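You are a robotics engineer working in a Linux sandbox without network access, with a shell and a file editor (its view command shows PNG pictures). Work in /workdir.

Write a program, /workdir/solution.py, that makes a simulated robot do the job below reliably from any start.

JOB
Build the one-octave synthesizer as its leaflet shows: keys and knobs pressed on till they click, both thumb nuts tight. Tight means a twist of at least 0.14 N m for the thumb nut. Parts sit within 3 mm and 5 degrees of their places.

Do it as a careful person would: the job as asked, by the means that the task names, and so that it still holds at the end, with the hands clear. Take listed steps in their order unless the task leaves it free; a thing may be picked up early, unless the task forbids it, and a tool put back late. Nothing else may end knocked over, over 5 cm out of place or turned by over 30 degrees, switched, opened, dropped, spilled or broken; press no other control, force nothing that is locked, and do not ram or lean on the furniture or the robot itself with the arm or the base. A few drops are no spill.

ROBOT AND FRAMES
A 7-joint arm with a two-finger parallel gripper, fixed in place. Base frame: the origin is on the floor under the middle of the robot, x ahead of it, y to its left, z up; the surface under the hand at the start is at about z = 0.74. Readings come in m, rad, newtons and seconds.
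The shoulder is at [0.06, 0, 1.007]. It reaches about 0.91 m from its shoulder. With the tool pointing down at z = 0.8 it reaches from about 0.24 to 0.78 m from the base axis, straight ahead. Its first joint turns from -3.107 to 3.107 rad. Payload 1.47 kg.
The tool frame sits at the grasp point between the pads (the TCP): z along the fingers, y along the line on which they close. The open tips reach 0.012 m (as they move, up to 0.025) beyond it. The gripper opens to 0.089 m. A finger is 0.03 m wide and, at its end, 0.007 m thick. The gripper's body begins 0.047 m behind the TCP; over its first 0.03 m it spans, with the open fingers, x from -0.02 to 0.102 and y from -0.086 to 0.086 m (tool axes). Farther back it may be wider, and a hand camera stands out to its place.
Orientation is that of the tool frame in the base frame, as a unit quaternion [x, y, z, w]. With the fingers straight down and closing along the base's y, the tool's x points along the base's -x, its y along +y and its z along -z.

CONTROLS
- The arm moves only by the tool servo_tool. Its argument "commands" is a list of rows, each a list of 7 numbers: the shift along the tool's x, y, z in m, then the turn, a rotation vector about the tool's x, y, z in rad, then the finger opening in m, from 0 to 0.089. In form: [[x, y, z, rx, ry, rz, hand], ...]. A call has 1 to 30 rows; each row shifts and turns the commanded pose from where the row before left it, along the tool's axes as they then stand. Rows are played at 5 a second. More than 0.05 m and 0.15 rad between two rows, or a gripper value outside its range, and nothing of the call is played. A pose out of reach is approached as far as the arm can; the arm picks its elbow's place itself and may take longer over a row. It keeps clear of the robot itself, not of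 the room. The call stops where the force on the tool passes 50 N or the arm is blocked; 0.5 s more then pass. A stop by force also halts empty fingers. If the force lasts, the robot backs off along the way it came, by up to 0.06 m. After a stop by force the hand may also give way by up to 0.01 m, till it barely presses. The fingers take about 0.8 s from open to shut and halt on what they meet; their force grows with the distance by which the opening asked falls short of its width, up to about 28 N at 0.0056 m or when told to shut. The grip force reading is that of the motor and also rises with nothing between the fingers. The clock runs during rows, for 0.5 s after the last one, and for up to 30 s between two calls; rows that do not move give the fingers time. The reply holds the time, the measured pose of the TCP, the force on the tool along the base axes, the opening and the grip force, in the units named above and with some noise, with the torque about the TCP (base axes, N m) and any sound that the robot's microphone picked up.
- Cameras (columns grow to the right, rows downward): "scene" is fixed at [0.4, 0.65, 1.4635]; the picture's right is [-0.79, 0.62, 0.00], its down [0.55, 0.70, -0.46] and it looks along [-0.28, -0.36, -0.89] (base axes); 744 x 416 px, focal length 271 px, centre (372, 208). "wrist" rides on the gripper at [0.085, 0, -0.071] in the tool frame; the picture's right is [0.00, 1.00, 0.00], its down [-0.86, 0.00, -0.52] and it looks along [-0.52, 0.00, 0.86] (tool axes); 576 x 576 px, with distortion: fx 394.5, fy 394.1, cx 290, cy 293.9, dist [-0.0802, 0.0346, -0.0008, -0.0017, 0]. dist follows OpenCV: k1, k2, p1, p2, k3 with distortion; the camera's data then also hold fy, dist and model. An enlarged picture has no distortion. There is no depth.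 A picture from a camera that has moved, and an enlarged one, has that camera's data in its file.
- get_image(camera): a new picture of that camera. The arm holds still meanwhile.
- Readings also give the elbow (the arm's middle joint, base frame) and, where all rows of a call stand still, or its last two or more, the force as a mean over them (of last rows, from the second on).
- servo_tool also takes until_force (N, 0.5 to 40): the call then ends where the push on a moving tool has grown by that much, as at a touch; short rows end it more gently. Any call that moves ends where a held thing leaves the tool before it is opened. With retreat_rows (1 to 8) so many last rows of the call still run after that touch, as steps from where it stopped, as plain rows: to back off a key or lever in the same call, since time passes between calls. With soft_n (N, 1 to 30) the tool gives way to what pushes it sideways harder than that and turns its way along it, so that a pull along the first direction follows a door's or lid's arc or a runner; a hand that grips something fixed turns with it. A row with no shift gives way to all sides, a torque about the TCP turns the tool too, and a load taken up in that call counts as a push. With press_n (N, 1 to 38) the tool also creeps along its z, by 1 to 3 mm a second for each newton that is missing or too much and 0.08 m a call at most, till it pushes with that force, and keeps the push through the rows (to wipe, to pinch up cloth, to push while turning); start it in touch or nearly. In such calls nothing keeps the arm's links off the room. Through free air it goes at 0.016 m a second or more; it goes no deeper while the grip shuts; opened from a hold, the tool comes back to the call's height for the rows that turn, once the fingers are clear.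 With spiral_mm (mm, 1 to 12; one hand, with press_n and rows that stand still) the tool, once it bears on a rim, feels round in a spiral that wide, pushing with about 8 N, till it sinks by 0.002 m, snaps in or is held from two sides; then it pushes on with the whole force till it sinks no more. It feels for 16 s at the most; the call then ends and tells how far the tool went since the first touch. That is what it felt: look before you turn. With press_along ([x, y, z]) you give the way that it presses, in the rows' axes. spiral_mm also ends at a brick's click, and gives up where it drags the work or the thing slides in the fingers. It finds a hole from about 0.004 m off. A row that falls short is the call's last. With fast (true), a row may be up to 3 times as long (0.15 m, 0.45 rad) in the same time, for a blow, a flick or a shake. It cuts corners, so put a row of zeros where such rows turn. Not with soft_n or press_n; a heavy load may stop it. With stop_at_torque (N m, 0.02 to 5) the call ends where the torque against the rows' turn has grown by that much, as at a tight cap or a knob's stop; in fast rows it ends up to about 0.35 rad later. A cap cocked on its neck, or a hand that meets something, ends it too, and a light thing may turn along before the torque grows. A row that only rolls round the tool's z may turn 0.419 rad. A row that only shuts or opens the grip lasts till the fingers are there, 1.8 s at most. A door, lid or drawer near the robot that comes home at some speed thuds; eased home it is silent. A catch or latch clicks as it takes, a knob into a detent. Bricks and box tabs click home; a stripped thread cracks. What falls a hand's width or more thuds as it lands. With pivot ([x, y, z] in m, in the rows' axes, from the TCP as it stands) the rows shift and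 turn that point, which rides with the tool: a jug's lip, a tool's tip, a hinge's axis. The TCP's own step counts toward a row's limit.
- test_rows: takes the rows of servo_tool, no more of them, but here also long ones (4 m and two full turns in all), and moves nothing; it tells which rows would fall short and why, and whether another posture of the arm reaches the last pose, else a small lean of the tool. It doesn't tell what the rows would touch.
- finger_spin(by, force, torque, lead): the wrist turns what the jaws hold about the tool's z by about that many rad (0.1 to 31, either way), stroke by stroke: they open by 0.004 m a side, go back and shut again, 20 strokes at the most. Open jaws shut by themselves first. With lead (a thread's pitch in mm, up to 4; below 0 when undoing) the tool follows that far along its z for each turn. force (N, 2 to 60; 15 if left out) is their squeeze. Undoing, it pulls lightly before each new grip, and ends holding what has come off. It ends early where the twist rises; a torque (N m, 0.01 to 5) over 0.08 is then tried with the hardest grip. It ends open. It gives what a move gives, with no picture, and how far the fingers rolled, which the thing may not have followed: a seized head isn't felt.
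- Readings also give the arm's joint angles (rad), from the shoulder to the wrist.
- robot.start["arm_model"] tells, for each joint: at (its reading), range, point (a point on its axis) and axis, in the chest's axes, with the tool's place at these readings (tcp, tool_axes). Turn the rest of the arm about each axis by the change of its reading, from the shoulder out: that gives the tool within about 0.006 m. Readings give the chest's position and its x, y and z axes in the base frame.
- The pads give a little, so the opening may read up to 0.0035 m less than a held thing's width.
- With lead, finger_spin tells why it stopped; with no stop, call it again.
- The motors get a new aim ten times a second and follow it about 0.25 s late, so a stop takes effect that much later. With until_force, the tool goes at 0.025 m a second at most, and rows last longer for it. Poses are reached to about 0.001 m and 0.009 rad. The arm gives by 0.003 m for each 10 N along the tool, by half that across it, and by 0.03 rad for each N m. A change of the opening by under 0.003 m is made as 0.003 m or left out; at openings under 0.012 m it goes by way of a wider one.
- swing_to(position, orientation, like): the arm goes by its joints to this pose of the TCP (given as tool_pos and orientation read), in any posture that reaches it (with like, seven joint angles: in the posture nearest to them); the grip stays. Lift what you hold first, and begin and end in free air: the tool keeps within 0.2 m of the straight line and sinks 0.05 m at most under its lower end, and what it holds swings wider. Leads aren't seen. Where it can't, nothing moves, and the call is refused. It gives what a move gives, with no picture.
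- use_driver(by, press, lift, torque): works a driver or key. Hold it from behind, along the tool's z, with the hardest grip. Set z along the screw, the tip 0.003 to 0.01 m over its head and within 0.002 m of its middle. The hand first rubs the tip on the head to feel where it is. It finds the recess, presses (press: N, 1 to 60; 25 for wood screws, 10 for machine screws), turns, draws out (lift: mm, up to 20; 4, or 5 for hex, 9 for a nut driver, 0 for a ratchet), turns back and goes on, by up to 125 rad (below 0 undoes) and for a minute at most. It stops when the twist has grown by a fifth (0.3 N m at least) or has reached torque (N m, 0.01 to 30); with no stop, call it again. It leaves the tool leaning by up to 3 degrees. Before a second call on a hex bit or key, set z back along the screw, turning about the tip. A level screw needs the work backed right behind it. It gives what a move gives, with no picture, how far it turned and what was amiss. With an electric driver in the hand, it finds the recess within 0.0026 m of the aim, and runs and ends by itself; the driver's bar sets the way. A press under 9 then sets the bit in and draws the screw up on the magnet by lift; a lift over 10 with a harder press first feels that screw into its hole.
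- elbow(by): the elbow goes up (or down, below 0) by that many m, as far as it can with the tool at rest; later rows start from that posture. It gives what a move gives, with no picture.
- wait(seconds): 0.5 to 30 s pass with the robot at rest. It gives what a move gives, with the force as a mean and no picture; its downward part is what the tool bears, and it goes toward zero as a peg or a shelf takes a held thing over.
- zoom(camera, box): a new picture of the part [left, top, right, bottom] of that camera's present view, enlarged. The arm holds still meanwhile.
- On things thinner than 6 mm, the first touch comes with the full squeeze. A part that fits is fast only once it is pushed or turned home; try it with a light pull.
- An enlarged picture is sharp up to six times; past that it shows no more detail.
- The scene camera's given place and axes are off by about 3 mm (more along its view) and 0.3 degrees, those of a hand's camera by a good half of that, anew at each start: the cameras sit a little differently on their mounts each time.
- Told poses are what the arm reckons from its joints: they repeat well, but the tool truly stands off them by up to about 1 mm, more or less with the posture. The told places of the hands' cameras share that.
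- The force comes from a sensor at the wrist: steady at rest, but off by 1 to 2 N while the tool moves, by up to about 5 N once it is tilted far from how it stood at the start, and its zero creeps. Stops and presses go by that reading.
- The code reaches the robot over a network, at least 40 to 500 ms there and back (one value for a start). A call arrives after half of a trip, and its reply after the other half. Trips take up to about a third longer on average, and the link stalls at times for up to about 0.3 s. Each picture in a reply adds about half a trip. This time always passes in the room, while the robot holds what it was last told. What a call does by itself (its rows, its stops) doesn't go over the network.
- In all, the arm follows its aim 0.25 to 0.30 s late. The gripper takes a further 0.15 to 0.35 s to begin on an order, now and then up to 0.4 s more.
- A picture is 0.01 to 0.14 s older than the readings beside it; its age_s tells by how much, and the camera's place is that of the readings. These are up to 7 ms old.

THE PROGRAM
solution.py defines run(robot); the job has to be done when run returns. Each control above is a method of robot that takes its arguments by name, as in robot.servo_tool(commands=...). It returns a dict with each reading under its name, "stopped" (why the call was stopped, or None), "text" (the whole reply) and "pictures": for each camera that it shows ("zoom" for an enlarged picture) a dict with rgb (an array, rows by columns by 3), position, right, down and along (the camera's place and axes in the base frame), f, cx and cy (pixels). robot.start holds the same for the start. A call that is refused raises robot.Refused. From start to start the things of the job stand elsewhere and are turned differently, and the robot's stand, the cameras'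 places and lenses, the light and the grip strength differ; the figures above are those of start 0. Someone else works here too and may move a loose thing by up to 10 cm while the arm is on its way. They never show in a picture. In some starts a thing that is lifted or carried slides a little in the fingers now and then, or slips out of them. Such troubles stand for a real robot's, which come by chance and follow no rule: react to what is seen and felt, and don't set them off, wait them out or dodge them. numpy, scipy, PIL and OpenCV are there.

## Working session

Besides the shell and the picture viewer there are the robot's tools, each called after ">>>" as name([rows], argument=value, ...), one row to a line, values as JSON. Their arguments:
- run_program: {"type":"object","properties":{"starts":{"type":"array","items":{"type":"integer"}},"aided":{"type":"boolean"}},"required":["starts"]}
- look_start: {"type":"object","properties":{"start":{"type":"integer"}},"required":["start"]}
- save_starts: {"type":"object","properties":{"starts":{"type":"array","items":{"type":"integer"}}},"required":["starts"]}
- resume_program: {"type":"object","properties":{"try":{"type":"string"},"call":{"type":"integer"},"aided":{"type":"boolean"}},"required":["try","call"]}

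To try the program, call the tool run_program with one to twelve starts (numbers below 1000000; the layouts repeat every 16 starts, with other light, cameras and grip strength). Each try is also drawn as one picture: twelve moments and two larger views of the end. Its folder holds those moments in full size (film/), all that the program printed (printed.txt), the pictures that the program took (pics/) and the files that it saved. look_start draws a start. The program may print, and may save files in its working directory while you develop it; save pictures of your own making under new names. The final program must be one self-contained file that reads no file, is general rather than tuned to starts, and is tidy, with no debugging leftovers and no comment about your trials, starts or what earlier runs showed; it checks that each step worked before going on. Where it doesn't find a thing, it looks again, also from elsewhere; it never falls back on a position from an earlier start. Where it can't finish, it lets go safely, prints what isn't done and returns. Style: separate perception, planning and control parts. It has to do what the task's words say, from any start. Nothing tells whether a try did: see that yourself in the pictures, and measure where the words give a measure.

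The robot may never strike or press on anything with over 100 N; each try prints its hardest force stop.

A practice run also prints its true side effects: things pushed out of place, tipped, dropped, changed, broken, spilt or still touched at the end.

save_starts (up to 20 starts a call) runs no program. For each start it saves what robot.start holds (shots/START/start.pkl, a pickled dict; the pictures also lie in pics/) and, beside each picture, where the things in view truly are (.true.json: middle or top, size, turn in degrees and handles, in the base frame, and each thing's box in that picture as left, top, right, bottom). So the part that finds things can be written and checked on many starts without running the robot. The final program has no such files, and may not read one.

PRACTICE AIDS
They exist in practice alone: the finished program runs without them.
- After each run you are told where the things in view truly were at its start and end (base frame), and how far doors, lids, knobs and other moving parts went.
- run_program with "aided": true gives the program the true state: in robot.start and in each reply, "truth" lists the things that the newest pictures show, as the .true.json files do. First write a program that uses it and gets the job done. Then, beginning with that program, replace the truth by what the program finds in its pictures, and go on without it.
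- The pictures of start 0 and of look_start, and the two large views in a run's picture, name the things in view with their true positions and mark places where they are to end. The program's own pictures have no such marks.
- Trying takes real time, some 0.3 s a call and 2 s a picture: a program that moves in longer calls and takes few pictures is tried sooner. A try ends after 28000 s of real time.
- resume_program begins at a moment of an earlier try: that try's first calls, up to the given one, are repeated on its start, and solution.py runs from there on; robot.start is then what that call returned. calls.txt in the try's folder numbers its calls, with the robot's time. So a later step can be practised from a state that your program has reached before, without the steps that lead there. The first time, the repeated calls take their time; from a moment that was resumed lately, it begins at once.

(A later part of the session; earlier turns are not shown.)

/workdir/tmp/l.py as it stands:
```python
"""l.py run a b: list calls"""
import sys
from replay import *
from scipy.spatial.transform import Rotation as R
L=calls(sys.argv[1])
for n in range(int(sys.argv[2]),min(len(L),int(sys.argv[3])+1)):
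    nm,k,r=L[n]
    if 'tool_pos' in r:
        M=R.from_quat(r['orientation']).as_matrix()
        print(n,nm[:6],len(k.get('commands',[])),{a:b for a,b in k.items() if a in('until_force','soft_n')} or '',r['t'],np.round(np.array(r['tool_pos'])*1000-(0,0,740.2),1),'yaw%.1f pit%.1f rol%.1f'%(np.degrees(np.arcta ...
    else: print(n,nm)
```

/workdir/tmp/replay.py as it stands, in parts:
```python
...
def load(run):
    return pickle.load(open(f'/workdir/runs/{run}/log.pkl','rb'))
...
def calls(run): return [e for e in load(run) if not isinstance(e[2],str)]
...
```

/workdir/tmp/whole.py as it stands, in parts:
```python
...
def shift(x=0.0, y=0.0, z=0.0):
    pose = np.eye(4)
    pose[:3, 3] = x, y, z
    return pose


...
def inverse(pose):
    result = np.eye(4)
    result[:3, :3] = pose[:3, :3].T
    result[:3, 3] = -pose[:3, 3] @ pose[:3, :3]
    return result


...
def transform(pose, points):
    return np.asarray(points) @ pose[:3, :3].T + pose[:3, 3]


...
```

```bash
cd /workdir; grep -n "thumb" runs/017_start0/out.txt | head -30; grep -n "spin" runs/010_start0/calls.txt runs/017_start0/calls.txt runs/017_start4/calls.txt | cut -c1-400 | head -20
```

```text
291:  pick #643 <thumb nut [205.  294.  747.7] up[0. 0. 1.] y90.0> <w20.6 o37 c0.00 r0>
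292:    fit #649 inspect thumb nut s0.76 mm[ 0.3 -0.4  0. ] deg[0. 0. 0.]
293:    fit #655 see_held thumb nut s0.72 mm[-0.4  0.1 -0.2] deg[-0.  -0.3 -0. ]
294:    fit #655 see_held thumb nut s0.91 mm[-6.3 -0.   5. ] deg[-0.  -7.1 -0. ]
295:  lower_into_place #655 left thumb nut
296:    fit #659 see_held thumb nut s0.88 mm[0. 0. 0.] deg[-0. -0. -0.]
297:    fit #659 see_held thumb nut s0.91 mm[-1.2  0.   1.5] deg[-0.  -0.9 -0. ]
299:    fit #662 see_held thumb nut s0.91 mm[ 0. -0.  0.] deg[-0. -0.  0.]
300:    fit #662 see_held thumb nut s0.91 mm[-0.9 -0.   1.1] deg[-0.  -0.8  0. ]
303:    fit #668 see_held thumb nut s0.94 mm[0. 0. 0.] deg[ 0.  0. -0.]
304:    fit #668 see_held thumb nut s0.84 mm[-0.3  0.   0.4] deg[ 0.   0.3 -0. ]
305:    DEV at thumb nut [0.4 0.6 1.5] [-6.9  2.3 30.1] under 49.8
306:  tighten #668 left thumb nut
313:left thumb nut: the left thumb nut doesn't get tight
315:  pick #675 <thumb nut [181.7 537.8 747.7] up[0. 0. 1.] y90.0> <w20.6 o37 c0.00 r0>
316:    fit #679 inspect thumb nut s0.90 mm[0.1 0.1 0. ] deg[0. 0. 0.]
317:    fit #685 see_held thumb nut s0.75 mm[ 0.1  0.3 -0.1] deg[ 0.  -0.3  0. ]
318:    fit #685 see_held thumb nut s1.00 mm[-6.6  0.   5.9] deg[ 0.  -6.9  0. ]
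319:  lower_into_place #685 left thumb nut
320:    fit #691 see_held thumb nut s0.85 mm[-0. -0. -0.] deg[ 0. -0.  0.]
321:    fit #691 see_held thumb nut s0.88 mm[-0.5 -0.   0.5] deg[ 0.  -0.8  0. ]
323:    fit #694 see_held thumb nut s0.85 mm[-0. -0. -0.] deg[-0. -0.  0.]
324:    fit #694 see_held thumb nut s0.88 mm[-0.4 -0.   0.4] deg[-0.  -0.7  0. ]
329:    fit #703 see_held thumb nut s0.88 mm[0. 0. 0.] deg[-0.  0. -0.]
330:    fit #703 see_held thumb nut s0.91 mm[-0.3  0.   0.4] deg[ 0.  -0.1 -0. ]
331:    DEV at thumb nut [-0.6  0.   4.8] [-6.7  0.3 -0.1] under 53.0
332:  tighten #703 left thumb nut
339:left thumb nut: the left thumb nut doesn't get tight
344:  pick #739 <thumb nut [204.  680.9 747.7] up[0. 0. 1.] y90.0> <w20.6 o37 c0.00 r0>
345:    fit #743 inspect thumb nut s0.37 mm[1.1 2.5 0. ] deg[0. 0. 0.]
runs/010_start0/calls.txt:40:40 114.9 s finger_spin
runs/010_start0/calls.txt:42:42 185.4 s finger_spin
runs/010_start0/calls.txt:44:44 208.3 s finger_spin
runs/010_start0/calls.txt:46:46 235.9 s finger_spin
runs/017_start0/calls.txt:669:669 1134.3 s finger_spin
runs/017_start0/calls.txt:670:670 1155.3 s finger_spin
runs/017_start0/calls.txt:671:671 1157.7 s finger_spin
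runs/017_start0/calls.txt:672:672 1160.1 s finger_spin
runs/017_start0/calls.txt:673:673 1162.4 s finger_spin
runs/017_start0/calls.txt:674:674 1164.8 s finger_spin
runs/017_start0/calls.txt:704:704 1227.2 s finger_spin
runs/017_start0/calls.txt:705:705 1229.5 s finger_spin
runs/017_start0/calls.txt:706:706 1231.8 s finger_spin
runs/017_start0/calls.txt:707:707 1234.2 s finger_spin
runs/017_start0/calls.txt:708:708 1236.5 s finger_spin
runs/017_start0/calls.txt:709:709 1238.9 s finger_spin
runs/017_start0/calls.txt:947:947 1670.7 s finger_spin
runs/017_start0/calls.txt:948:948 1747.9 s finger_spin
runs/017_start0/calls.txt:949:949 1770.4 s finger_spin
runs/017_start0/calls.txt:950:950 1772.8 s finger_spin
```

```bash
cd /workdir; grep -n -A40 "^NUT" runs/010_start0/out.txt | cut -c1-700; echo; cd tmp; python3 l.py 017_start0 664 671 400; python3 l.py 017_start0 698 705 400;  python3 l.py 017_start0 940 950 400; grep -n -B12 -A10 "tighten #946" ../runs/017_start0/out.txt
```

```text
32:NUT
33-go t 50.0 z 0.8307 err mm [0.1 0.7 0.5] mrad [ 3. -3. -1.]  F [0.2, 0.4, -0.3] M [-0.04, 0.03, 0.01] w 0.0207 27.6 
34-go t 53.2 z 0.8203 err mm [0.1 0.1 6.1] mrad [ 1. -2. -1.] stopped in row 12: the force on the tool changed by as much  F [-0.7, -0.5, -1.2] M [-0.04, -0.06, 0.01] w 0.0207 27.7 
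35-spin t 114.9 z 0.8186   F [-0.5, 0.4, -0.2] M [-0.06, -0.08, 0.01] w 0.032 0.0 {'fingers rolled': 18.675, 'strokes': 7}
36-t: 114.9
37-tool_pos: [0.3185, 0.4829, 0.8186]
38-orientation: [-0.456, 0.89, 0.001, -0.003]
39-ft_force: [-0.5, 0.4, -0.2]
40-mean force: [-0.5, 0.35, -0.16]
41-moment: [-0.06, -0.08, 0.01]
42-width: 0.032
43-grip_force: 0.0
44-joint angles: [1.513, 0.494, -0.482, 1.892, 0.311, 0.831, 3.061]
45-elbow: [0.095, 0.1779, 1.2431]
46-chest position: [0.0001, 0.0001, 1.007]
47-chest axes: [[1.0, 0.0, 0.0], [0.0, 1.0, 0.0], [0.0, 0.0, 1.0]]
48-fingers rolled: 18.675
49-strokes: 7
50-spin t 185.4 z 0.8167   F [-0.3, 0.2, -0.4] M [-0.02, -0.05, 0.01] w 0.032 0.0 {'fingers rolled': 18.85, 'strokes': 7}
51-t: 185.4
52-tool_pos: [0.3191, 0.483, 0.8167]
53-orientation: [-0.454, 0.891, 0.005, -0.004]
54-ft_force: [-0.3, 0.2, -0.4]
55-mean force: [-0.27, 0.13, -0.34]
56-moment: [-0.02, -0.05, 0.01]
57-width: 0.032
58-grip_force: 0.0
59-joint angles: [1.492, 0.492, -0.461, 1.894, 0.309, 0.824, 3.065]
60-elbow: [0.097, 0.1781, 1.243]
61-chest position: [0.0001, 0.0001, 1.007]
62-chest axes: [[1.0, 0.0, 0.0], [0.0, 1.0, 0.0], [0.0, 0.0, 1.0]]
63-fingers rolled: 18.85
64-strokes: 7
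65-spin t 208.3 z 0.8168  the twist at the wrist rose to the torque asked for F [-0.5, 0.1, -0.3] M [-0.01, -0.08, 0.01] w 0.032 0.1 {'fingers rolled': 0.716, 'strokes': 2}
66-t: 208.3
67-tool_pos: [0.319, 0.4828, 0.8168]
68-orientation: [0.869, 0.495, -0.007, -0.002]
69-ft_force: [-0.5, 0.1, -0.3]
70-mean force: [-0.49, 0.03, -0.17]
71-moment: [-0.01, -0.08, 0.01]
72-width: 0.032

664 servo_ 12 {'until_force': 5, 'soft_n': 1.5} 1098.2 [324.9 488.2  83.1] yaw45.0 pit-0.1 rol-0.1 [0.8, -0.1, -0.1] 0.0199 stopped in row 12: the force on the tool changed by as much as was asked; the commanded pose now lies on the row's line, as far along as the tool got  
665 wait 0  1100.1 [324.9 488.2  83.1] yaw45.0 pit-0.1 rol-0.1 [0.0, -0.1, -0.6] 0.0199   
666 servo_ 2 {'until_force': 5, 'soft_n': 1.5} 1101.3 [325.  488.2  83.1] yaw45.0 pit-0.1 rol-0.1 [0.0, -0.2, -0.6] 0.0199   
667 wait 0  1102.7 [325.  488.2  83.1] yaw45.0 pit-0.1 rol-0.1 [-0.1, -0.2, -0.7] 0.0199   
668 get_image
669 finger 0  1134.3 [326.8 484.6  85.8] yaw54.0 pit0.4 rol-0.0 [0.1, -0.1, 1.0] 0.0 the grip shut on nothing  
670 finger 0  1155.3 [327.  486.5  86.8] yaw53.7 pit0.2 rol-0.1 [-0.1, -0.5, -0.2] 0.0 the grip shut on nothing  
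671 finger 0  1157.7 [327.  486.5  86.8] yaw53.7 pit0.2 rol-0.1 [0.0, -0.4, -0.2] 0.0 the jaws are shut, and hold nothing  
698 servo_ 4 {'until_force': 5, 'soft_n': 1.5} 1199.3 [323.9 488.6  87.3] yaw44.7 pit-0.0 rol-0.3 [-0.2, -0.5, -0.2] 0.0203 stopped in row 4: the force on the tool changed by as much as was asked; the commanded pose now lies on the row's line, as far along as the tool got  
699 wait 0  1201.2 [323.9 488.6  87.3] yaw44.7 pit-0.0 rol-0.3 [-0.2, -0.5, -0.5] 0.0203   
700 servo_ 4 {'until_force': 5, 'soft_n': 1.5} 1202.8 [323.9 488.7  87.3] yaw44.7 pit-0.0 rol-0.3 [-0.1, -0.5, -0.2] 0.0203 stopped in row 4: the force on the tool changed by as much as was asked; the commanded pose now lies on the row's line, as far along as the tool got  
701 wait 0  1204.6 [324.  488.8  87.3] yaw44.7 pit-0.0 rol-0.3 [-0.2, -0.4, -0.6] 0.0203   
702 wait 0  1206.0 [324.  488.8  87.3] yaw44.7 pit-0.0 rol-0.3 [-0.2, -0.3, -0.5] 0.0203   
703 get_image
704 finger 0  1227.2 [323.9 489.1  85.9] yaw54.8 pit-0.2 rol0.3 [-0.6, -0.8, 0.3] 0.0 the grip shut on nothing  
705 finger 0  1229.5 [323.9 489.1  85.9] yaw54.8 pit-0.2 rol0.3 [-0.4, -0.9, 0.2] 0.0 the jaws are shut, and hold nothing  
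940 get_image
941 servo_ 3  1597.4 [322.5 487.8  98.8] yaw45.5 pit-0.2 rol0.1 [-0.5, -0.5, -0.5] 0.023   
942 servo_ 12 {'until_force': 5, 'soft_n': 1.5} 1600.7 [323.6 488.4  86.4] yaw45.5 pit0.0 rol0.0 [-0.3, -0.3, -0.5] 0.0226 stopped in row 12: the force on the tool changed by as much as was asked; the commanded pose now lies on the row's line, as far along as the tool got  
943 wait 0  1602.5 [323.7 488.6  86.4] yaw45.5 pit0.0 rol0.0 [-0.2, -0.2, -0.8] 0.0226   
944 servo_ 4 {'until_force': 5, 'soft_n': 1.5} 1604.2 [324.9 489.3  84.6] yaw45.5 pit0.3 rol-0.0 [2.1, 0.7, 1.7] 0.0207   
945 wait 0  1605.6 [324.7 489.5  84.6] yaw45.5 pit0.3 rol-0.0 [2.0, 0.9, 1.6] 0.0207   
946 get_image
947 finger 0  1670.7 [314.  485.3  78.9] yaw235.0 pit0.0 rol1.2 [-0.3, -0.7, -0.5] 0.0316   
948 finger 0  1747.9 [325.7 482.   84.4] yaw233.7 pit-0.2 rol0.7 [-0.4, -0.4, -0.4] 0.0445   
949 finger 0  1770.4 [324.7 483.   92.4] yaw53.4 pit0.8 rol-1.0 [-0.1, -0.2, -0.3] 0.0 the grip shut on nothing  
950 finger 0  1772.8 [324.7 483.   92.4] yaw53.4 pit0.8 rol-1.0 [-0.1, -0.3, -0.4] 0.0 the jaws are shut, and hold nothing  
438-    fit #933 see_held thumb nut s0.38 mm[-6.   0.1  4.2] deg[-0. -1. -0.]
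439-  lower_into_place #933 left thumb nut
440-    fit #937 see_held thumb nut s0.13 mm[-0.  0. -0.] deg[0. 0. 0.]
441-    fit #937 see_held thumb nut s0.43 mm[-6.4 -0.   4.6] deg[-0.   0.4 -0. ]
442-    fit #937 see_case case s0.75 mm[ 0.  -0.   0.1] deg[ 0.  0. -0.]
443-    fit #940 see_held thumb nut s0.47 mm[ 0. -0.  0.] deg[0. 0. 0.]
444-    fit #940 see_held thumb nut s0.43 mm[-1.6  0.1  1.8] deg[-0.  -0.4 -0. ]
445-    fit #940 see_case case s0.74 mm[ 0.1 -0.1 -0.1] deg[0.  0.  0.1]
446-      #942 servo_tool t1600.7 z86.4 F[-0.3, -0.3, -0.5] w0.0226 stopped in row 12: the force on the tool chan 
447-    fit #946 see_held thumb nut s0.32 mm[-0. -0. -0.] deg[ 0. -0.  0.]
448-    fit #946 see_held thumb nut s0.32 mm[ 0.1  0.  -4.9] deg[ 0. -0. -0.]
449-    DEV at thumb nut [0.3 3.1 2.9] [  0.8   0.3 -29.7] under 50.1
450:  tighten #946 left thumb nut
451-      #949 finger_spin t1770.4 z92.4 F[-0.1, -0.2, -0.3] w0.0 the grip shut on nothing 
452-      #950 finger_spin t1772.8 z92.4 F[-0.1, -0.3, -0.4] w0.0 the jaws are shut, and hold nothing 
453-      #951 finger_spin t1775.2 z92.4 F[-0.2, -0.2, -0.4] w0.0 the jaws are shut, and hold nothing 
454-      #952 finger_spin t1777.7 z92.4 F[-0.1, -0.2, -0.2] w0.0 the jaws are shut, and hold nothing 
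455-left thumb nut: the left thumb nut doesn't get tight
456-  recover #953  
457-  survey #953  
458-  take_stock #981 
459-    stock 4 of 6
460-  survey #981  
```

```bash
cd /workdir/tmp; cat dev.py; python3 d.py 500 70 017_start0:655:see_held:0 017_start0:655:see_held:1 017_start0:649:inspect
```

```text
import sys,pickle,glob,json,time,os
sys.path.insert(0,'/workdir/tmp'); from mont import mont
SRC=''.join(open(f).read() for f in sorted(glob.glob('/workdir/src/[a-y]_*.py')))
open('/workdir/tmp/whole.py','w').write(SRC)
from whole import *
import whole
np.set_printoptions(precision=3,suppress=True,linewidth=200)
CAMT=np.eye(4); CAMT[:3,3]=0.085,0,-0.071; CAMT[:3,:3]=np.array([[0,1,0],[-0.8551,0,-0.5184],[-0.5184,0,0.8551]]).T
def draw(v,things,scale=1,im=None,col=(255,0,255),others=None):
    if im is None: im=cv2.resize(v.rgb,None,fx=scale,fy=scale,interpolation=cv2.INTER_CUBIC)
    for t in things:
        e=Edges(v,t,[o for o in things if o is not t] if others is None else others,4)
        if len(e.pixels)==0: continue
        off,w=e.nearest(1.2)
        for u,k in zip((e.pixels+0.5)*scale-0.5,w):
            cv2.circle(im,(int(round(u[0])),int(round(u[1]))),0 if scale<1.5 else 1,col if k>0.2 else (255,128,0),-1)
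    return im
```

View /workdir/tmp/m.png

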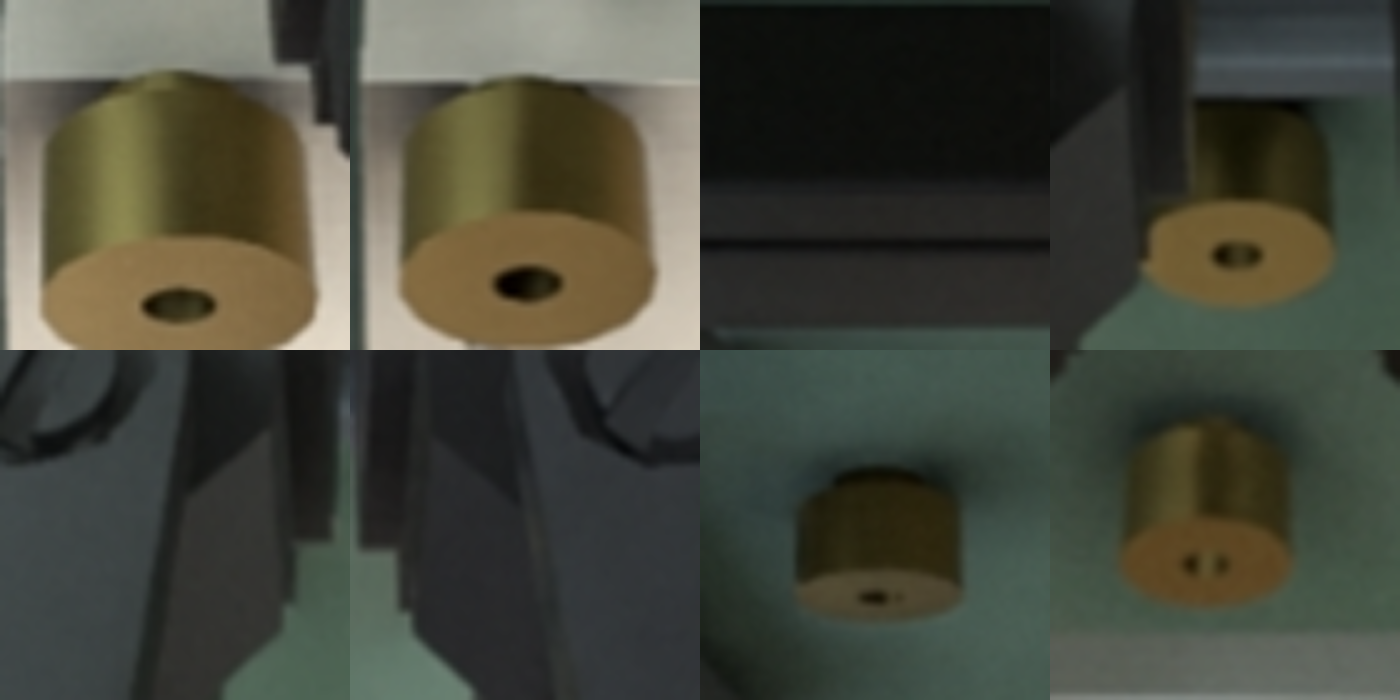

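```bash
cd /workdir; python3 tmp/d.py 500 70 017_start0:655:see_held:0 017_start0:655:see_held:1 017_start0:649:inspect
```

```text
(no output)
```

View /workdir/tmp/m.png

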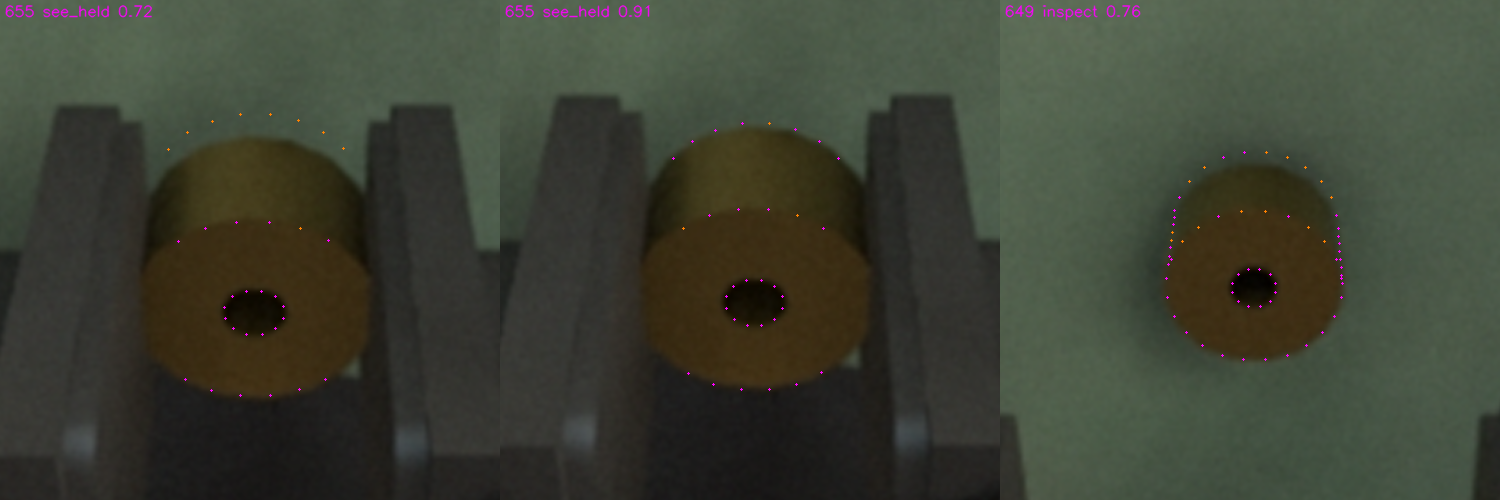

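```bash
cd /workdir; python3 - <<'E'
import json,glob
d=json.load(open(glob.glob('shots/0/pics/*scene.true.json')[0]))
d=d if isinstance(d,list) else d.get('things',d)
for o in d:
    if 'nut' in json.dumps(o): print(o)
E
cat > tmp/slide.py <<'E'
"""true in-hand pose of the held thing at each picture of an aided run"""
import sys
from dev import *
import replay as R
def toolpose(r):
    P=shift(*r['tool_pos']); P[:3,:3]=Rotation.from_quat(r['orientation']).as_matrix(); return P
for run in sys.argv[1:]:
    L=R.calls(run); last=None; prev=None
    for n,(nm,k,r) in enumerate(L):
        if 'tool_pos' in r: last=r
        if 'tool_pos' in r and r['grip_force']<15: prev=None
        if nm=='get_image' and r.get('truth') and last['grip_force']>15 and last['width']>0.005:
            P=toolpose(last); tips=transform(P,(0,0,0.02))
            o=min(r['truth'],key=lambda o:np.linalg.norm(np.array(o.get('centre',[9,9,9]))-tips))
            c=transform(inverse(P),o['centre'])*1000
            if prev is not None and (np.abs(c-prev[1]).max()>1.3 or abs(o.get('tilt',0)-prev[2].get('tilt',0))>1.5) : print(run,prev[0],n,o['name'],np.round(prev[1],1),np.round(c-prev[1],1),'tilt',prev[2].get('tilt'),o.get('tilt'),last['width'])
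            prev=n,c,o
E
python3 tmp/slide.py 017_start0 017_start1 017_start2 017_start4 016_start0 015_start0 | head -70
```

```text
{'name': 'thumb nut', 'centre': [0.205, 0.294, 0.747], 'size': [0.021, 0.02, 0.015], 'yaw': -45.0, 'tilt': 0, 'foot_top_z': [0.74, 0.755], 'box': [347, 193, 354, 201]}
{'name': 'thumb nut', 'centre': [0.182, 0.538, 0.747], 'size': [0.021, 0.02, 0.015], 'yaw': -133.0, 'tilt': 0, 'foot_top_z': [0.74, 0.755], 'box': [406, 249, 414, 258]}
017_start0 820 829 thumb nut [-1.6  1.8 19.4] [-0.  -0.4 -0.2] tilt 90 86 0.023
017_start0 834 844 thumb nut [-1.2  1.5 19.8] [-0.6 -0.3 -0.3] tilt 86 74 0.0222
017_start0 848 857 thumb nut [-1.5  1.7 19.8] [-0.7  0.1 -0.8] tilt 74 67 0.0218
017_start0 940 946 thumb nut [-1.5  1.  19.5] [ 0.6 -1.2 -0.7] tilt 89 103 0.0207
017_start1 408 412 white eb piano key [34.5 -0.4 28.6] [0.8 0.4 0.4] tilt 0 2 0.0223
017_start1 412 415 white eb piano key [35.3  0.  28.9] [ 0.   0.1 -0.1] tilt 2 0 0.0223
017_start1 437 441 white cf piano key [35.2  0.5 28.7] [ 0.3 -1.1  0.7] tilt 0 2 0.0223
017_start1 536 540 white cf piano key [35.7  0.9 29.1] [-0.6 -0.8 -0.2] tilt 0 2 0.0228
017_start1 567 571 white dga piano key [33.9 -0.5 28.8] [0.3 0.3 3.3] tilt 0 4 0.0223
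017_start1 571 574 white dga piano key [34.2 -0.2 32.1] [-0.3 -0.2 -0.7] tilt 4 1 0.0223
017_start1 629 633 white eb piano key [35.3 -0.4 28.1] [-0.1  0.1  0.3] tilt 0 2 0.0223
016_start0 375 381 black piano key [ 1.3  0.2 26. ] [-1.3 -0.2  0.2] tilt 0 0 0.0121
```

```bash
cd /workdir; grep -v "^    fit\|^      #" runs/017_start1/out.txt | cut -c1-150 | sed -n 1,110p; cd tmp; python3 l.py 017_start1 563 575
```

```text
  find_case #0
  calibrate_camera #19
  survey #37
  take_stock #72 
    stock 20 of 20
  pick #72 <black key [372.3 138.2 746.2] up[ 1. -0. -0.] y-124.3> <w71.5 o88 c1.00 r0>
  put_down #83 
      REFUSED swing_to it found no way there; nothing moved
  pick #93 <black key [386.3 127.  754.2] up[0. 0. 1.] y-10.0> <w12.0 o28 c0.00 r0>
  lower_into_place #105 black key 1
    DEV at black key [0.1 0.1 4. ] [-0. -0.  0.] under 20.1
  press_home #118 black key 1 
  pick #124 <black key [506.2  36.9 746.2] up[1. 0. 0.] y21.9> <w71.5 o88 c1.00 r0>
  put_down #134 
  pick #140 <black key [528.   45.9 754.2] up[0. 0. 1.] y30.0> <w12.0 o28 c0.00 r0>
  lower_into_place #152 black key 2
    DEV at black key [-0.1 -0.2  4.1] [-0.  -0.1 -0.3] under 20.1
  press_home #165 black key 2 
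  pick #171 <black key [562.1 -32.8 746.2] up[1. 0. 0.] y-140.5> <w71.5 o88 c1.00 r0>
  put_down #181 
  pick #187 <black key [559.8 -20.  754.2] up[0. 0. 1.] y-90.0> <w12.0 o28 c0.00 r0>
  lower_into_place #199 black key 3
    DEV at black key [0.1 0.3 3.3] [-0.1  0.  -0.2] under 19.3
  press_home #212 black key 3 
  pick #218 <black key [637.3 -93.7 746.2] up[ 1.  0. -0.] y-38.3> <w71.5 o88 c1.00 r0>
  put_down #228 
  pick #234 <black key [590.2   4.  754.2] up[0. 0. 1.] y-90.0> <w12.0 o28 c0.00 r0>
  lower_into_place #248 black key 4
    DEV at black key [ 0.3 -0.1  3.8] [-0.1  0.  -0.1] under 19.8
  press_home #261 black key 4 
  pick #267 <black key [604.4 317.5 746.2] up[1. 0. 0.] y-18.3> <w71.5 o88 c2.00 r0>
  put_down #278 
  pick #285 <black key [600.8 146.3 746.2] up[1. 0. 0.] y-110.0> <w71.5 o88 c1.00 r0>
  put_down #297 
  pick #303 <black key [600.8 146.3 754.2] up[0. 0. 1.] y-10.0> <w12.0 o28 c0.00 r0>
  lower_into_place #315 black key 5
    DEV at black key [-0.3  0.3  4.9] [ 0.1  0.  -0.1] under 21.0
  press_home #328 black key 5 
  pick #334 <CF key [480.3 558.7 749.2] up[0. 0. 1.] y50.3> <w22.5 o39 c0.00 r0>
  lower_into_place #348 white key 1 (C)
    DEV at CF key [-0.2  0.3  6.7] [-0.1  0.  -0. ] under 22.8
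  press_home #363 white key 1 (C) 
  pick #369 <DGA key [309.1 341.6 749.2] up[0. 0. 1.] y47.9> <w22.5 o39 c0.00 r0>
  lower_into_place #379 white key 2 (D)
    DEV at DGA key [-0.2 -0.1  6.9] [ 0.  -0.1  0. ] under 22.9
  press_home #392 white key 2 (D) 
  pick #398 <EB key [257.6 225.7 749.2] up[0. 0. 1.] y-41.4> <w22.5 o39 c0.00 r0>
  lower_into_place #408 white key 3 (E)
    DEV at EB key [-0.4 -0.1  6.9] [-0.4  0.2  0.3] under 23.3
  press_home #421 white key 3 (E) 
  pick #427 <CF key [117.9 424.9 749.2] up[0. 0. 1.] y-175.0> <w22.5 o39 c0.00 r0>
  lower_into_place #437 white key 4 (F)
    DEV at CF key [ 0.3  1.9 25.1] [-0.2 -0.1 -0.1] under 41.3
    DEV at CF key [ 1.   1.7 25.2] [ 0.  -0.2 -0.1] under 41.2
    DEV at CF key [ 0.6  3.4 25.2] [ 0.1 -0.2 -0.1] under 41.3
    DEV at CF key [ 0.6 -2.5 18.7] [ 0.1 -0.2 -0.3] under 34.9
    DEV at CF key [ 1.5 -2.5 19. ] [ 0.1 -0.3 -0.3] under 35.1
    DEV at CF key [ 0.1  2.3 25.2] [ 0.3 -0.4 -0.3] under 41.5
white key 4 (F): the white key 4 (F) doesn't go on
  recover #519  
  put_down #519 
  pick #526 <CF key [555.3  69.8 749.2] up[0. 0. 1.] y10.0> <w22.5 o39 c0.00 r0>
  lower_into_place #536 white key 4 (F)
    DEV at CF key [-0.1  0.3  6.9] [ 0.1 -0.1 -0.3] under 23.0
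  press_home #551 white key 4 (F) 
  pick #557 <DGA key [200.8 399.5 749.2] up[0. 0. 1.] y46.0> <w22.5 o39 c0.00 r0>
  lower_into_place #567 white key 5 (G)
    DEV at DGA key [-0.2 -0.3  6.8] [0.  0.  0.1] under 22.8
  press_home #580 white key 5 (G) 
  pick #586 <DGA key [324.1 543.3 749.2] up[0. 0. 1.] y64.7> <w22.5 o39 c0.00 r0>
  lower_into_place #598 white key 6 (A)
    DEV at DGA key [ 0.2 -0.3  7.1] [-0.1 -0.1 -0.2] under 23.3
  press_home #611 white key 6 (A) 
  pick #617 <EB key [190.8 596.3 749.2] up[0. 0. 1.] y49.7> <w22.5 o39 c0.00 r0>
  lower_into_place #629 white key 7 (B)
    DEV at EB key [0.4 0.6 7.1] [-0.  -0.1 -0.3] under 23.1
  press_home #642 white key 7 (B) 
  pick #648 <END key [261.2 390.8 749.2] up[0. 0. 1.] y-141.7> <w22.5 o39 c0.00 r0>
    label 50 2.559286594390869
    label -50 18.377946853637695
  pick #652 <END key [262.3 391.6 749.2] up[0. 0. 1.] y38.2> <w22.5 o39 c0.00 r0>
    label 50 29.863784790039062
    label -50 1.3269020318984985
  lower_into_place #661 white key 8 (C)
white key 8 (C): the END key slipped out of the fingers
  recover #663  
  take_stock #667 
    stock 8 of 8
  pick #667 <END key [164.3 397.4 749.2] up[0. 0. 1.] y-142.3> <w22.5 o39 c0.00 r0>
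    label 50 2.279355049133301
    label -50 14.663492202758789
  pick #671 <END key [166.9 396.4 749.2] up[0. 0. 1.] y37.6> <w22.5 o39 c0.00 r0>
    label 50 34.67613220214844
    label -50 1.2864350080490112
  lower_into_place #680 white key 8 (C)
    DEV at END key [0.2 0.4 6.9] [ 0.  -0.  -0.1] under 22.9
  press_home #695 white key 8 (C) 
  pick #701 <panel [735.1 -37.5 746.2] up[0. 0. 1.] y-155.7> <w56.0 o72 c0.00 r0>
panel: the panel isn't where it was seen
  recover #705  
  take_stock #709 
    stock 7 of 7
  pick #709 <panel [735.7 -35.3 746.2] up[0. 0. 1.] y-155.7> <w56.0 o72 c0.00 r0>
panel: the panel isn't where it was seen
  recover #713  
  take_stock #717 
    stock 7 of 7
  pick #717 <panel [735.6 -34.7 746.2] up[0. 0. 1.] y-155.7> <w56.0 o72 c0.00 r0>
panel: the panel isn't where it was seen
  recover #721  
563 servo_ 6 {'until_force': 4} 753.5 [179.5 377.2  37.8] yaw45.8 pit-0.3 rol0.0 [0.5, 0.5, -0.2] 0.04   
564 servo_ 1  754.7 [178.7 376.9  37.8] yaw45.8 pit-0.2 rol0.2 [0.2, 0.0, 0.0] 0.0223   
565 servo_ 2  755.7 [178.8 376.3  72.9] yaw45.8 pit-0.2 rol0.2 [0.1, 0.4, -0.8] 0.0223   
566 wait 0  756.8 [178.8 376.4  72.8] yaw45.8 pit-0.3 rol0.0 [-0.2, 0.3, -0.7] 0.0223   
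567 get_image
568 servo_ 2  758.1 [179.1 376.9 103.9] yaw45.8 pit-0.3 rol0.0 [0.3, 0.0, -0.8] 0.0223   
569 swing_ 0  760.4 [432.9 219.1 116.3] yaw44.8 pit-0.6 rol0.2 [0.6, 0.3, -0.8] 0.0223   
570 wait 0  761.5 [433.  219.1 116.3] yaw44.8 pit-0.6 rol0.2 [0.7, 0.2, -0.7] 0.0223   
571 get_image
572 servo_ 3  763.9 [432.2 217.7  86.5] yaw44.8 pit2.9 rol0.1 [0.4, -0.2, -0.1] 0.0223   
573 wait 0  765.0 [432.  217.8  86.4] yaw44.8 pit3.0 rol0.2 [0.4, -0.2, -0.4] 0.0223   
574 get_image
575 servo_ 3  766.5 [431.8 217.6  86.1] yaw45.0 pit3.0 rol0.2 [0.2, 0.3, -0.6] 0.0223   
```

```bash
cd /workdir; sed -n '/pick #427/,/recover #519/p' runs/017_start1/out.txt | cut -c1-140 | head -48; python3 tmp/d.py 500 200 017_start1:437:see_held:0 017_start1:441:see_held:0 017_start1:444:see_held:0 017_start1:444:see_case; cd tmp; python3 l.py 017_start1 436 452 20
```

```text
  pick #427 <CF key [117.9 424.9 749.2] up[0. 0. 1.] y-175.0> <w22.5 o39 c0.00 r0>
    fit #431 inspect CF key s0.89 mm[ 2.8 -1.8  0. ] deg[ 0.   0.  -0.1]
    fit #437 see_held CF key s0.72 mm[-2.1  0.6 -1. ] deg[0.  2.1 0.2]
    fit #437 see_held CF key s0.79 mm[3.9 0.1 0.3] deg[0.1 4.  0.6]
  lower_into_place #437 white key 4 (F)
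    fit #441 see_held CF key s0.73 mm[-0.  0.  0.] deg[0. 0. 0.]
    fit #441 see_held CF key s0.78 mm[ 0.6  0.1 -0.4] deg[-0.   0.2 -0. ]
    fit #441 see_case case s0.75 mm[-0.   0.3 -0.5] deg[0. 0. 0.]
    fit #444 see_held CF key s0.72 mm[ 0.1 -0.  -0. ] deg[ 0.  0. -0.]
    fit #444 see_held CF key s0.75 mm[ 0.4 -0.1 -0.5] deg[-0.1  0.9  0.1]
    fit #444 see_case case s0.76 mm[-0.   0.1  0.3] deg[ 0.  0. -0.]
      #446 servo_tool t610.4 z82.9 F[-0.4, 0.2, -0.1] w0.0223 stopped in row 7: the force on the tool chang 
      #448 servo_tool t613.1 z82.9 F[-0.5, 0.1, 0.0] w0.0223 stopped in row 3: the force on the tool chang 
      #450 servo_tool t615.8 z82.9 F[-0.6, -0.2, -0.1] w0.0223 stopped in row 3: the force on the tool chang 
    fit #453 see_held CF key s0.72 mm[-0.1 -0.   0. ] deg[ 0.  0. -0.]
    fit #453 see_held CF key s0.76 mm[-0.3 -0.1 -0.1] deg[-0.   0.9  0.1]
    DEV at CF key [ 0.3  1.9 25.1] [-0.2 -0.1 -0.1] under 41.3
    fit #457 see_held CF key s0.72 mm[-0. -0.  0.] deg[0. 0. 0.]
    fit #457 see_held CF key s0.77 mm[ 0.5 -0.  -0.5] deg[0.  0.5 0.1]
    fit #457 see_case case s0.78 mm[-0.1 -0.1  0. ] deg[0. 0. 0.]
      #459 servo_tool t625.3 z82.9 F[0.0, -0.2, 0.1] w0.0223 stopped in row 7: the force on the tool chang 
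      #461 servo_tool t628.0 z82.9 F[0.0, 0.2, -0.3] w0.0223 stopped in row 3: the force on the tool chang 
      #463 servo_tool t630.6 z82.7 F[-0.4, 0.1, 0.0] w0.0223 stopped in row 3: the force on the tool chang 
    fit #466 see_held CF key s0.75 mm[ 0. -0.  0.] deg[ 0.  0. -0.]
    fit #466 see_held CF key s0.75 mm[-0.  -0.1 -0.2] deg[-0.   0.7  0.1]
    DEV at CF key [ 1.   1.7 25.2] [ 0.  -0.2 -0.1] under 41.2
    fit #470 see_held CF key s0.76 mm[ 0.1 -0.  -0. ] deg[0. 0. 0.]
    fit #470 see_held CF key s0.76 mm[ 0.3 -0.  -0.4] deg[-0.   0.8  0.1]
    fit #470 see_case case s0.76 mm[ 0.   0.3 -0. ] deg[ 0.  0. -0.]
      #472 servo_tool t640.5 z82.5 F[-0.1, -0.2, 0.3] w0.0223 stopped in row 9: the force on the tool chang 
      #474 servo_tool t643.2 z82.5 F[0.0, 0.0, 0.7] w0.0223 stopped in row 3: the force on the tool chang 
      #476 servo_tool t645.9 z82.7 F[-0.2, 0.2, 0.4] w0.0223 stopped in row 3: the force on the tool chang 
    fit #479 see_held CF key s0.76 mm[-0. -0. -0.] deg[ 0.  0. -0.]
    fit #479 see_held CF key s0.72 mm[-0.1 -0.  -0.3] deg[-0.   0.9  0. ]
    DEV at CF key [ 0.6  3.4 25.2] [ 0.1 -0.2 -0.1] under 41.3
    fit #483 see_held CF key s0.78 mm[-0. -0. -0.] deg[0. 0. 0.]
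    fit #483 see_held CF key s0.75 mm[ 0.1 -0.1 -0.3] deg[-0.   0.7  0.1]
    fit #483 see_case case s0.76 mm[-0.  -0.2 -0.2] deg[0. 0. 0.]
      #485 servo_tool t656.0 z78.2 F[-0.2, 0.3, -0.5] w0.0223 stopped in row 10: the force on the tool chan 
      #487 servo_tool t658.8 z76.3 F[0.0, -0.1, -0.2] w0.0223 stopped in row 4: the force on the tool chang 
      #489 servo_tool t661.5 z76.1 F[0.2, 0.4, -0.1] w0.0223 stopped in row 3: the force on the tool chang 
    fit #492 see_held CF key s0.76 mm[-0. -0. -0.] deg[ 0.  0. -0.]
    fit #492 see_held CF key s0.77 mm[-0.  -0.1 -0.2] deg[-0.1  0.7  0.1]
    DEV at CF key [ 0.6 -2.5 18.7] [ 0.1 -0.2 -0.3] under 34.9
    fit #496 see_held CF key s0.75 mm[ 0. -0. -0.] deg[0. 0. 0.]
    fit #496 see_held CF key s0.85 mm[ 6.2 -0.   1.7] deg[0.1 2.3 0.1]
    fit #496 see_case case s0.77 mm[-0.1  0.   0.1] deg[ 0.  0. -0.]
      #498 servo_tool t671.5 z79.8 F[0.1, -0.1, -0.7] w0.0223 stopped in row 9: the force on the tool chang 
436 wait 0  599.1 [154.  425.7  72.6] yaw185.2 pit-0.1 rol-0.1 [0.3, 0.0, -0.6] 0.0223   
437 get_image
438 servo_ 2  600.4 [153.6 426.1  83.2] yaw185.2 pit0.0 rol-0.1 [0.2, 0.3, -0.8] 0.0223   
439 swing_ 0  603.2 [419.8 238.3 119.7] yaw45.3 pit-2.1 rol-0.0 [0.3, 0.6, -0.3] 0.0223   
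440 wait 0  604.3 [420.3 238.1 119.5] yaw45.4 pit-2.1 rol-0.0 [0.4, 0.4, -0.6] 0.0223   
441 get_image
442 servo_ 3  605.9 [420.2 238.6  88.5] yaw44.9 pit-2.4 rol0.0 [0.3, 0.4, -0.6] 0.0223   
443 wait 0  607.0 [420.3 238.6  88.8] yaw44.9 pit-2.4 rol0.0 [0.4, 0.4, -0.7] 0.0223   
444 get_image
445 servo_ 3  608.5 [420.  238.5  89.5] yaw45.1 pit-2.4 rol0.0 [0.5, 0.5, -0.5] 0.0223   
446 servo_ 19 {'until_force': 5, 'soft_n': 1.5} 610.4 [420.7 238.7  82.9] yaw45.1 pit-2.4 rol0.0 [-0.4, 0.2, -0.1] 0.0223 stopped in row 7: th  
447 wait 0  611.9 [420.8 238.7  82.9] yaw45.1 pit-2.4 rol0.0 [-0.2, 0.3, -0.1] 0.0223   
448 servo_ 14 {'until_force': 5, 'soft_n': 1.5} 613.1 [421.2 239.   82.9] yaw45.1 pit-2.4 rol0.0 [-0.5, 0.1, 0.0] 0.0223 stopped in row 3: th  
449 wait 0  614.7 [421.3 239.3  82.9] yaw45.1 pit-2.4 rol0.0 [-0.1, 0.4, 0.0] 0.0223   
450 servo_ 14 {'until_force': 5, 'soft_n': 1.5} 615.8 [421.7 239.5  82.9] yaw44.9 pit-2.4 rol0.0 [-0.6, -0.2, -0.1] 0.0223 stopped in row 3: th  
451 wait 0  617.4 [421.8 239.6  82.9] yaw45.1 pit-2.4 rol0.0 [-0.5, 0.0, -0.4] 0.0223   
452 wait 0  618.4 [421.8 239.7  82.7] yaw45.1 pit-2.4 rol0.0 [-0.4, 0.1, -0.1] 0.0223   
```

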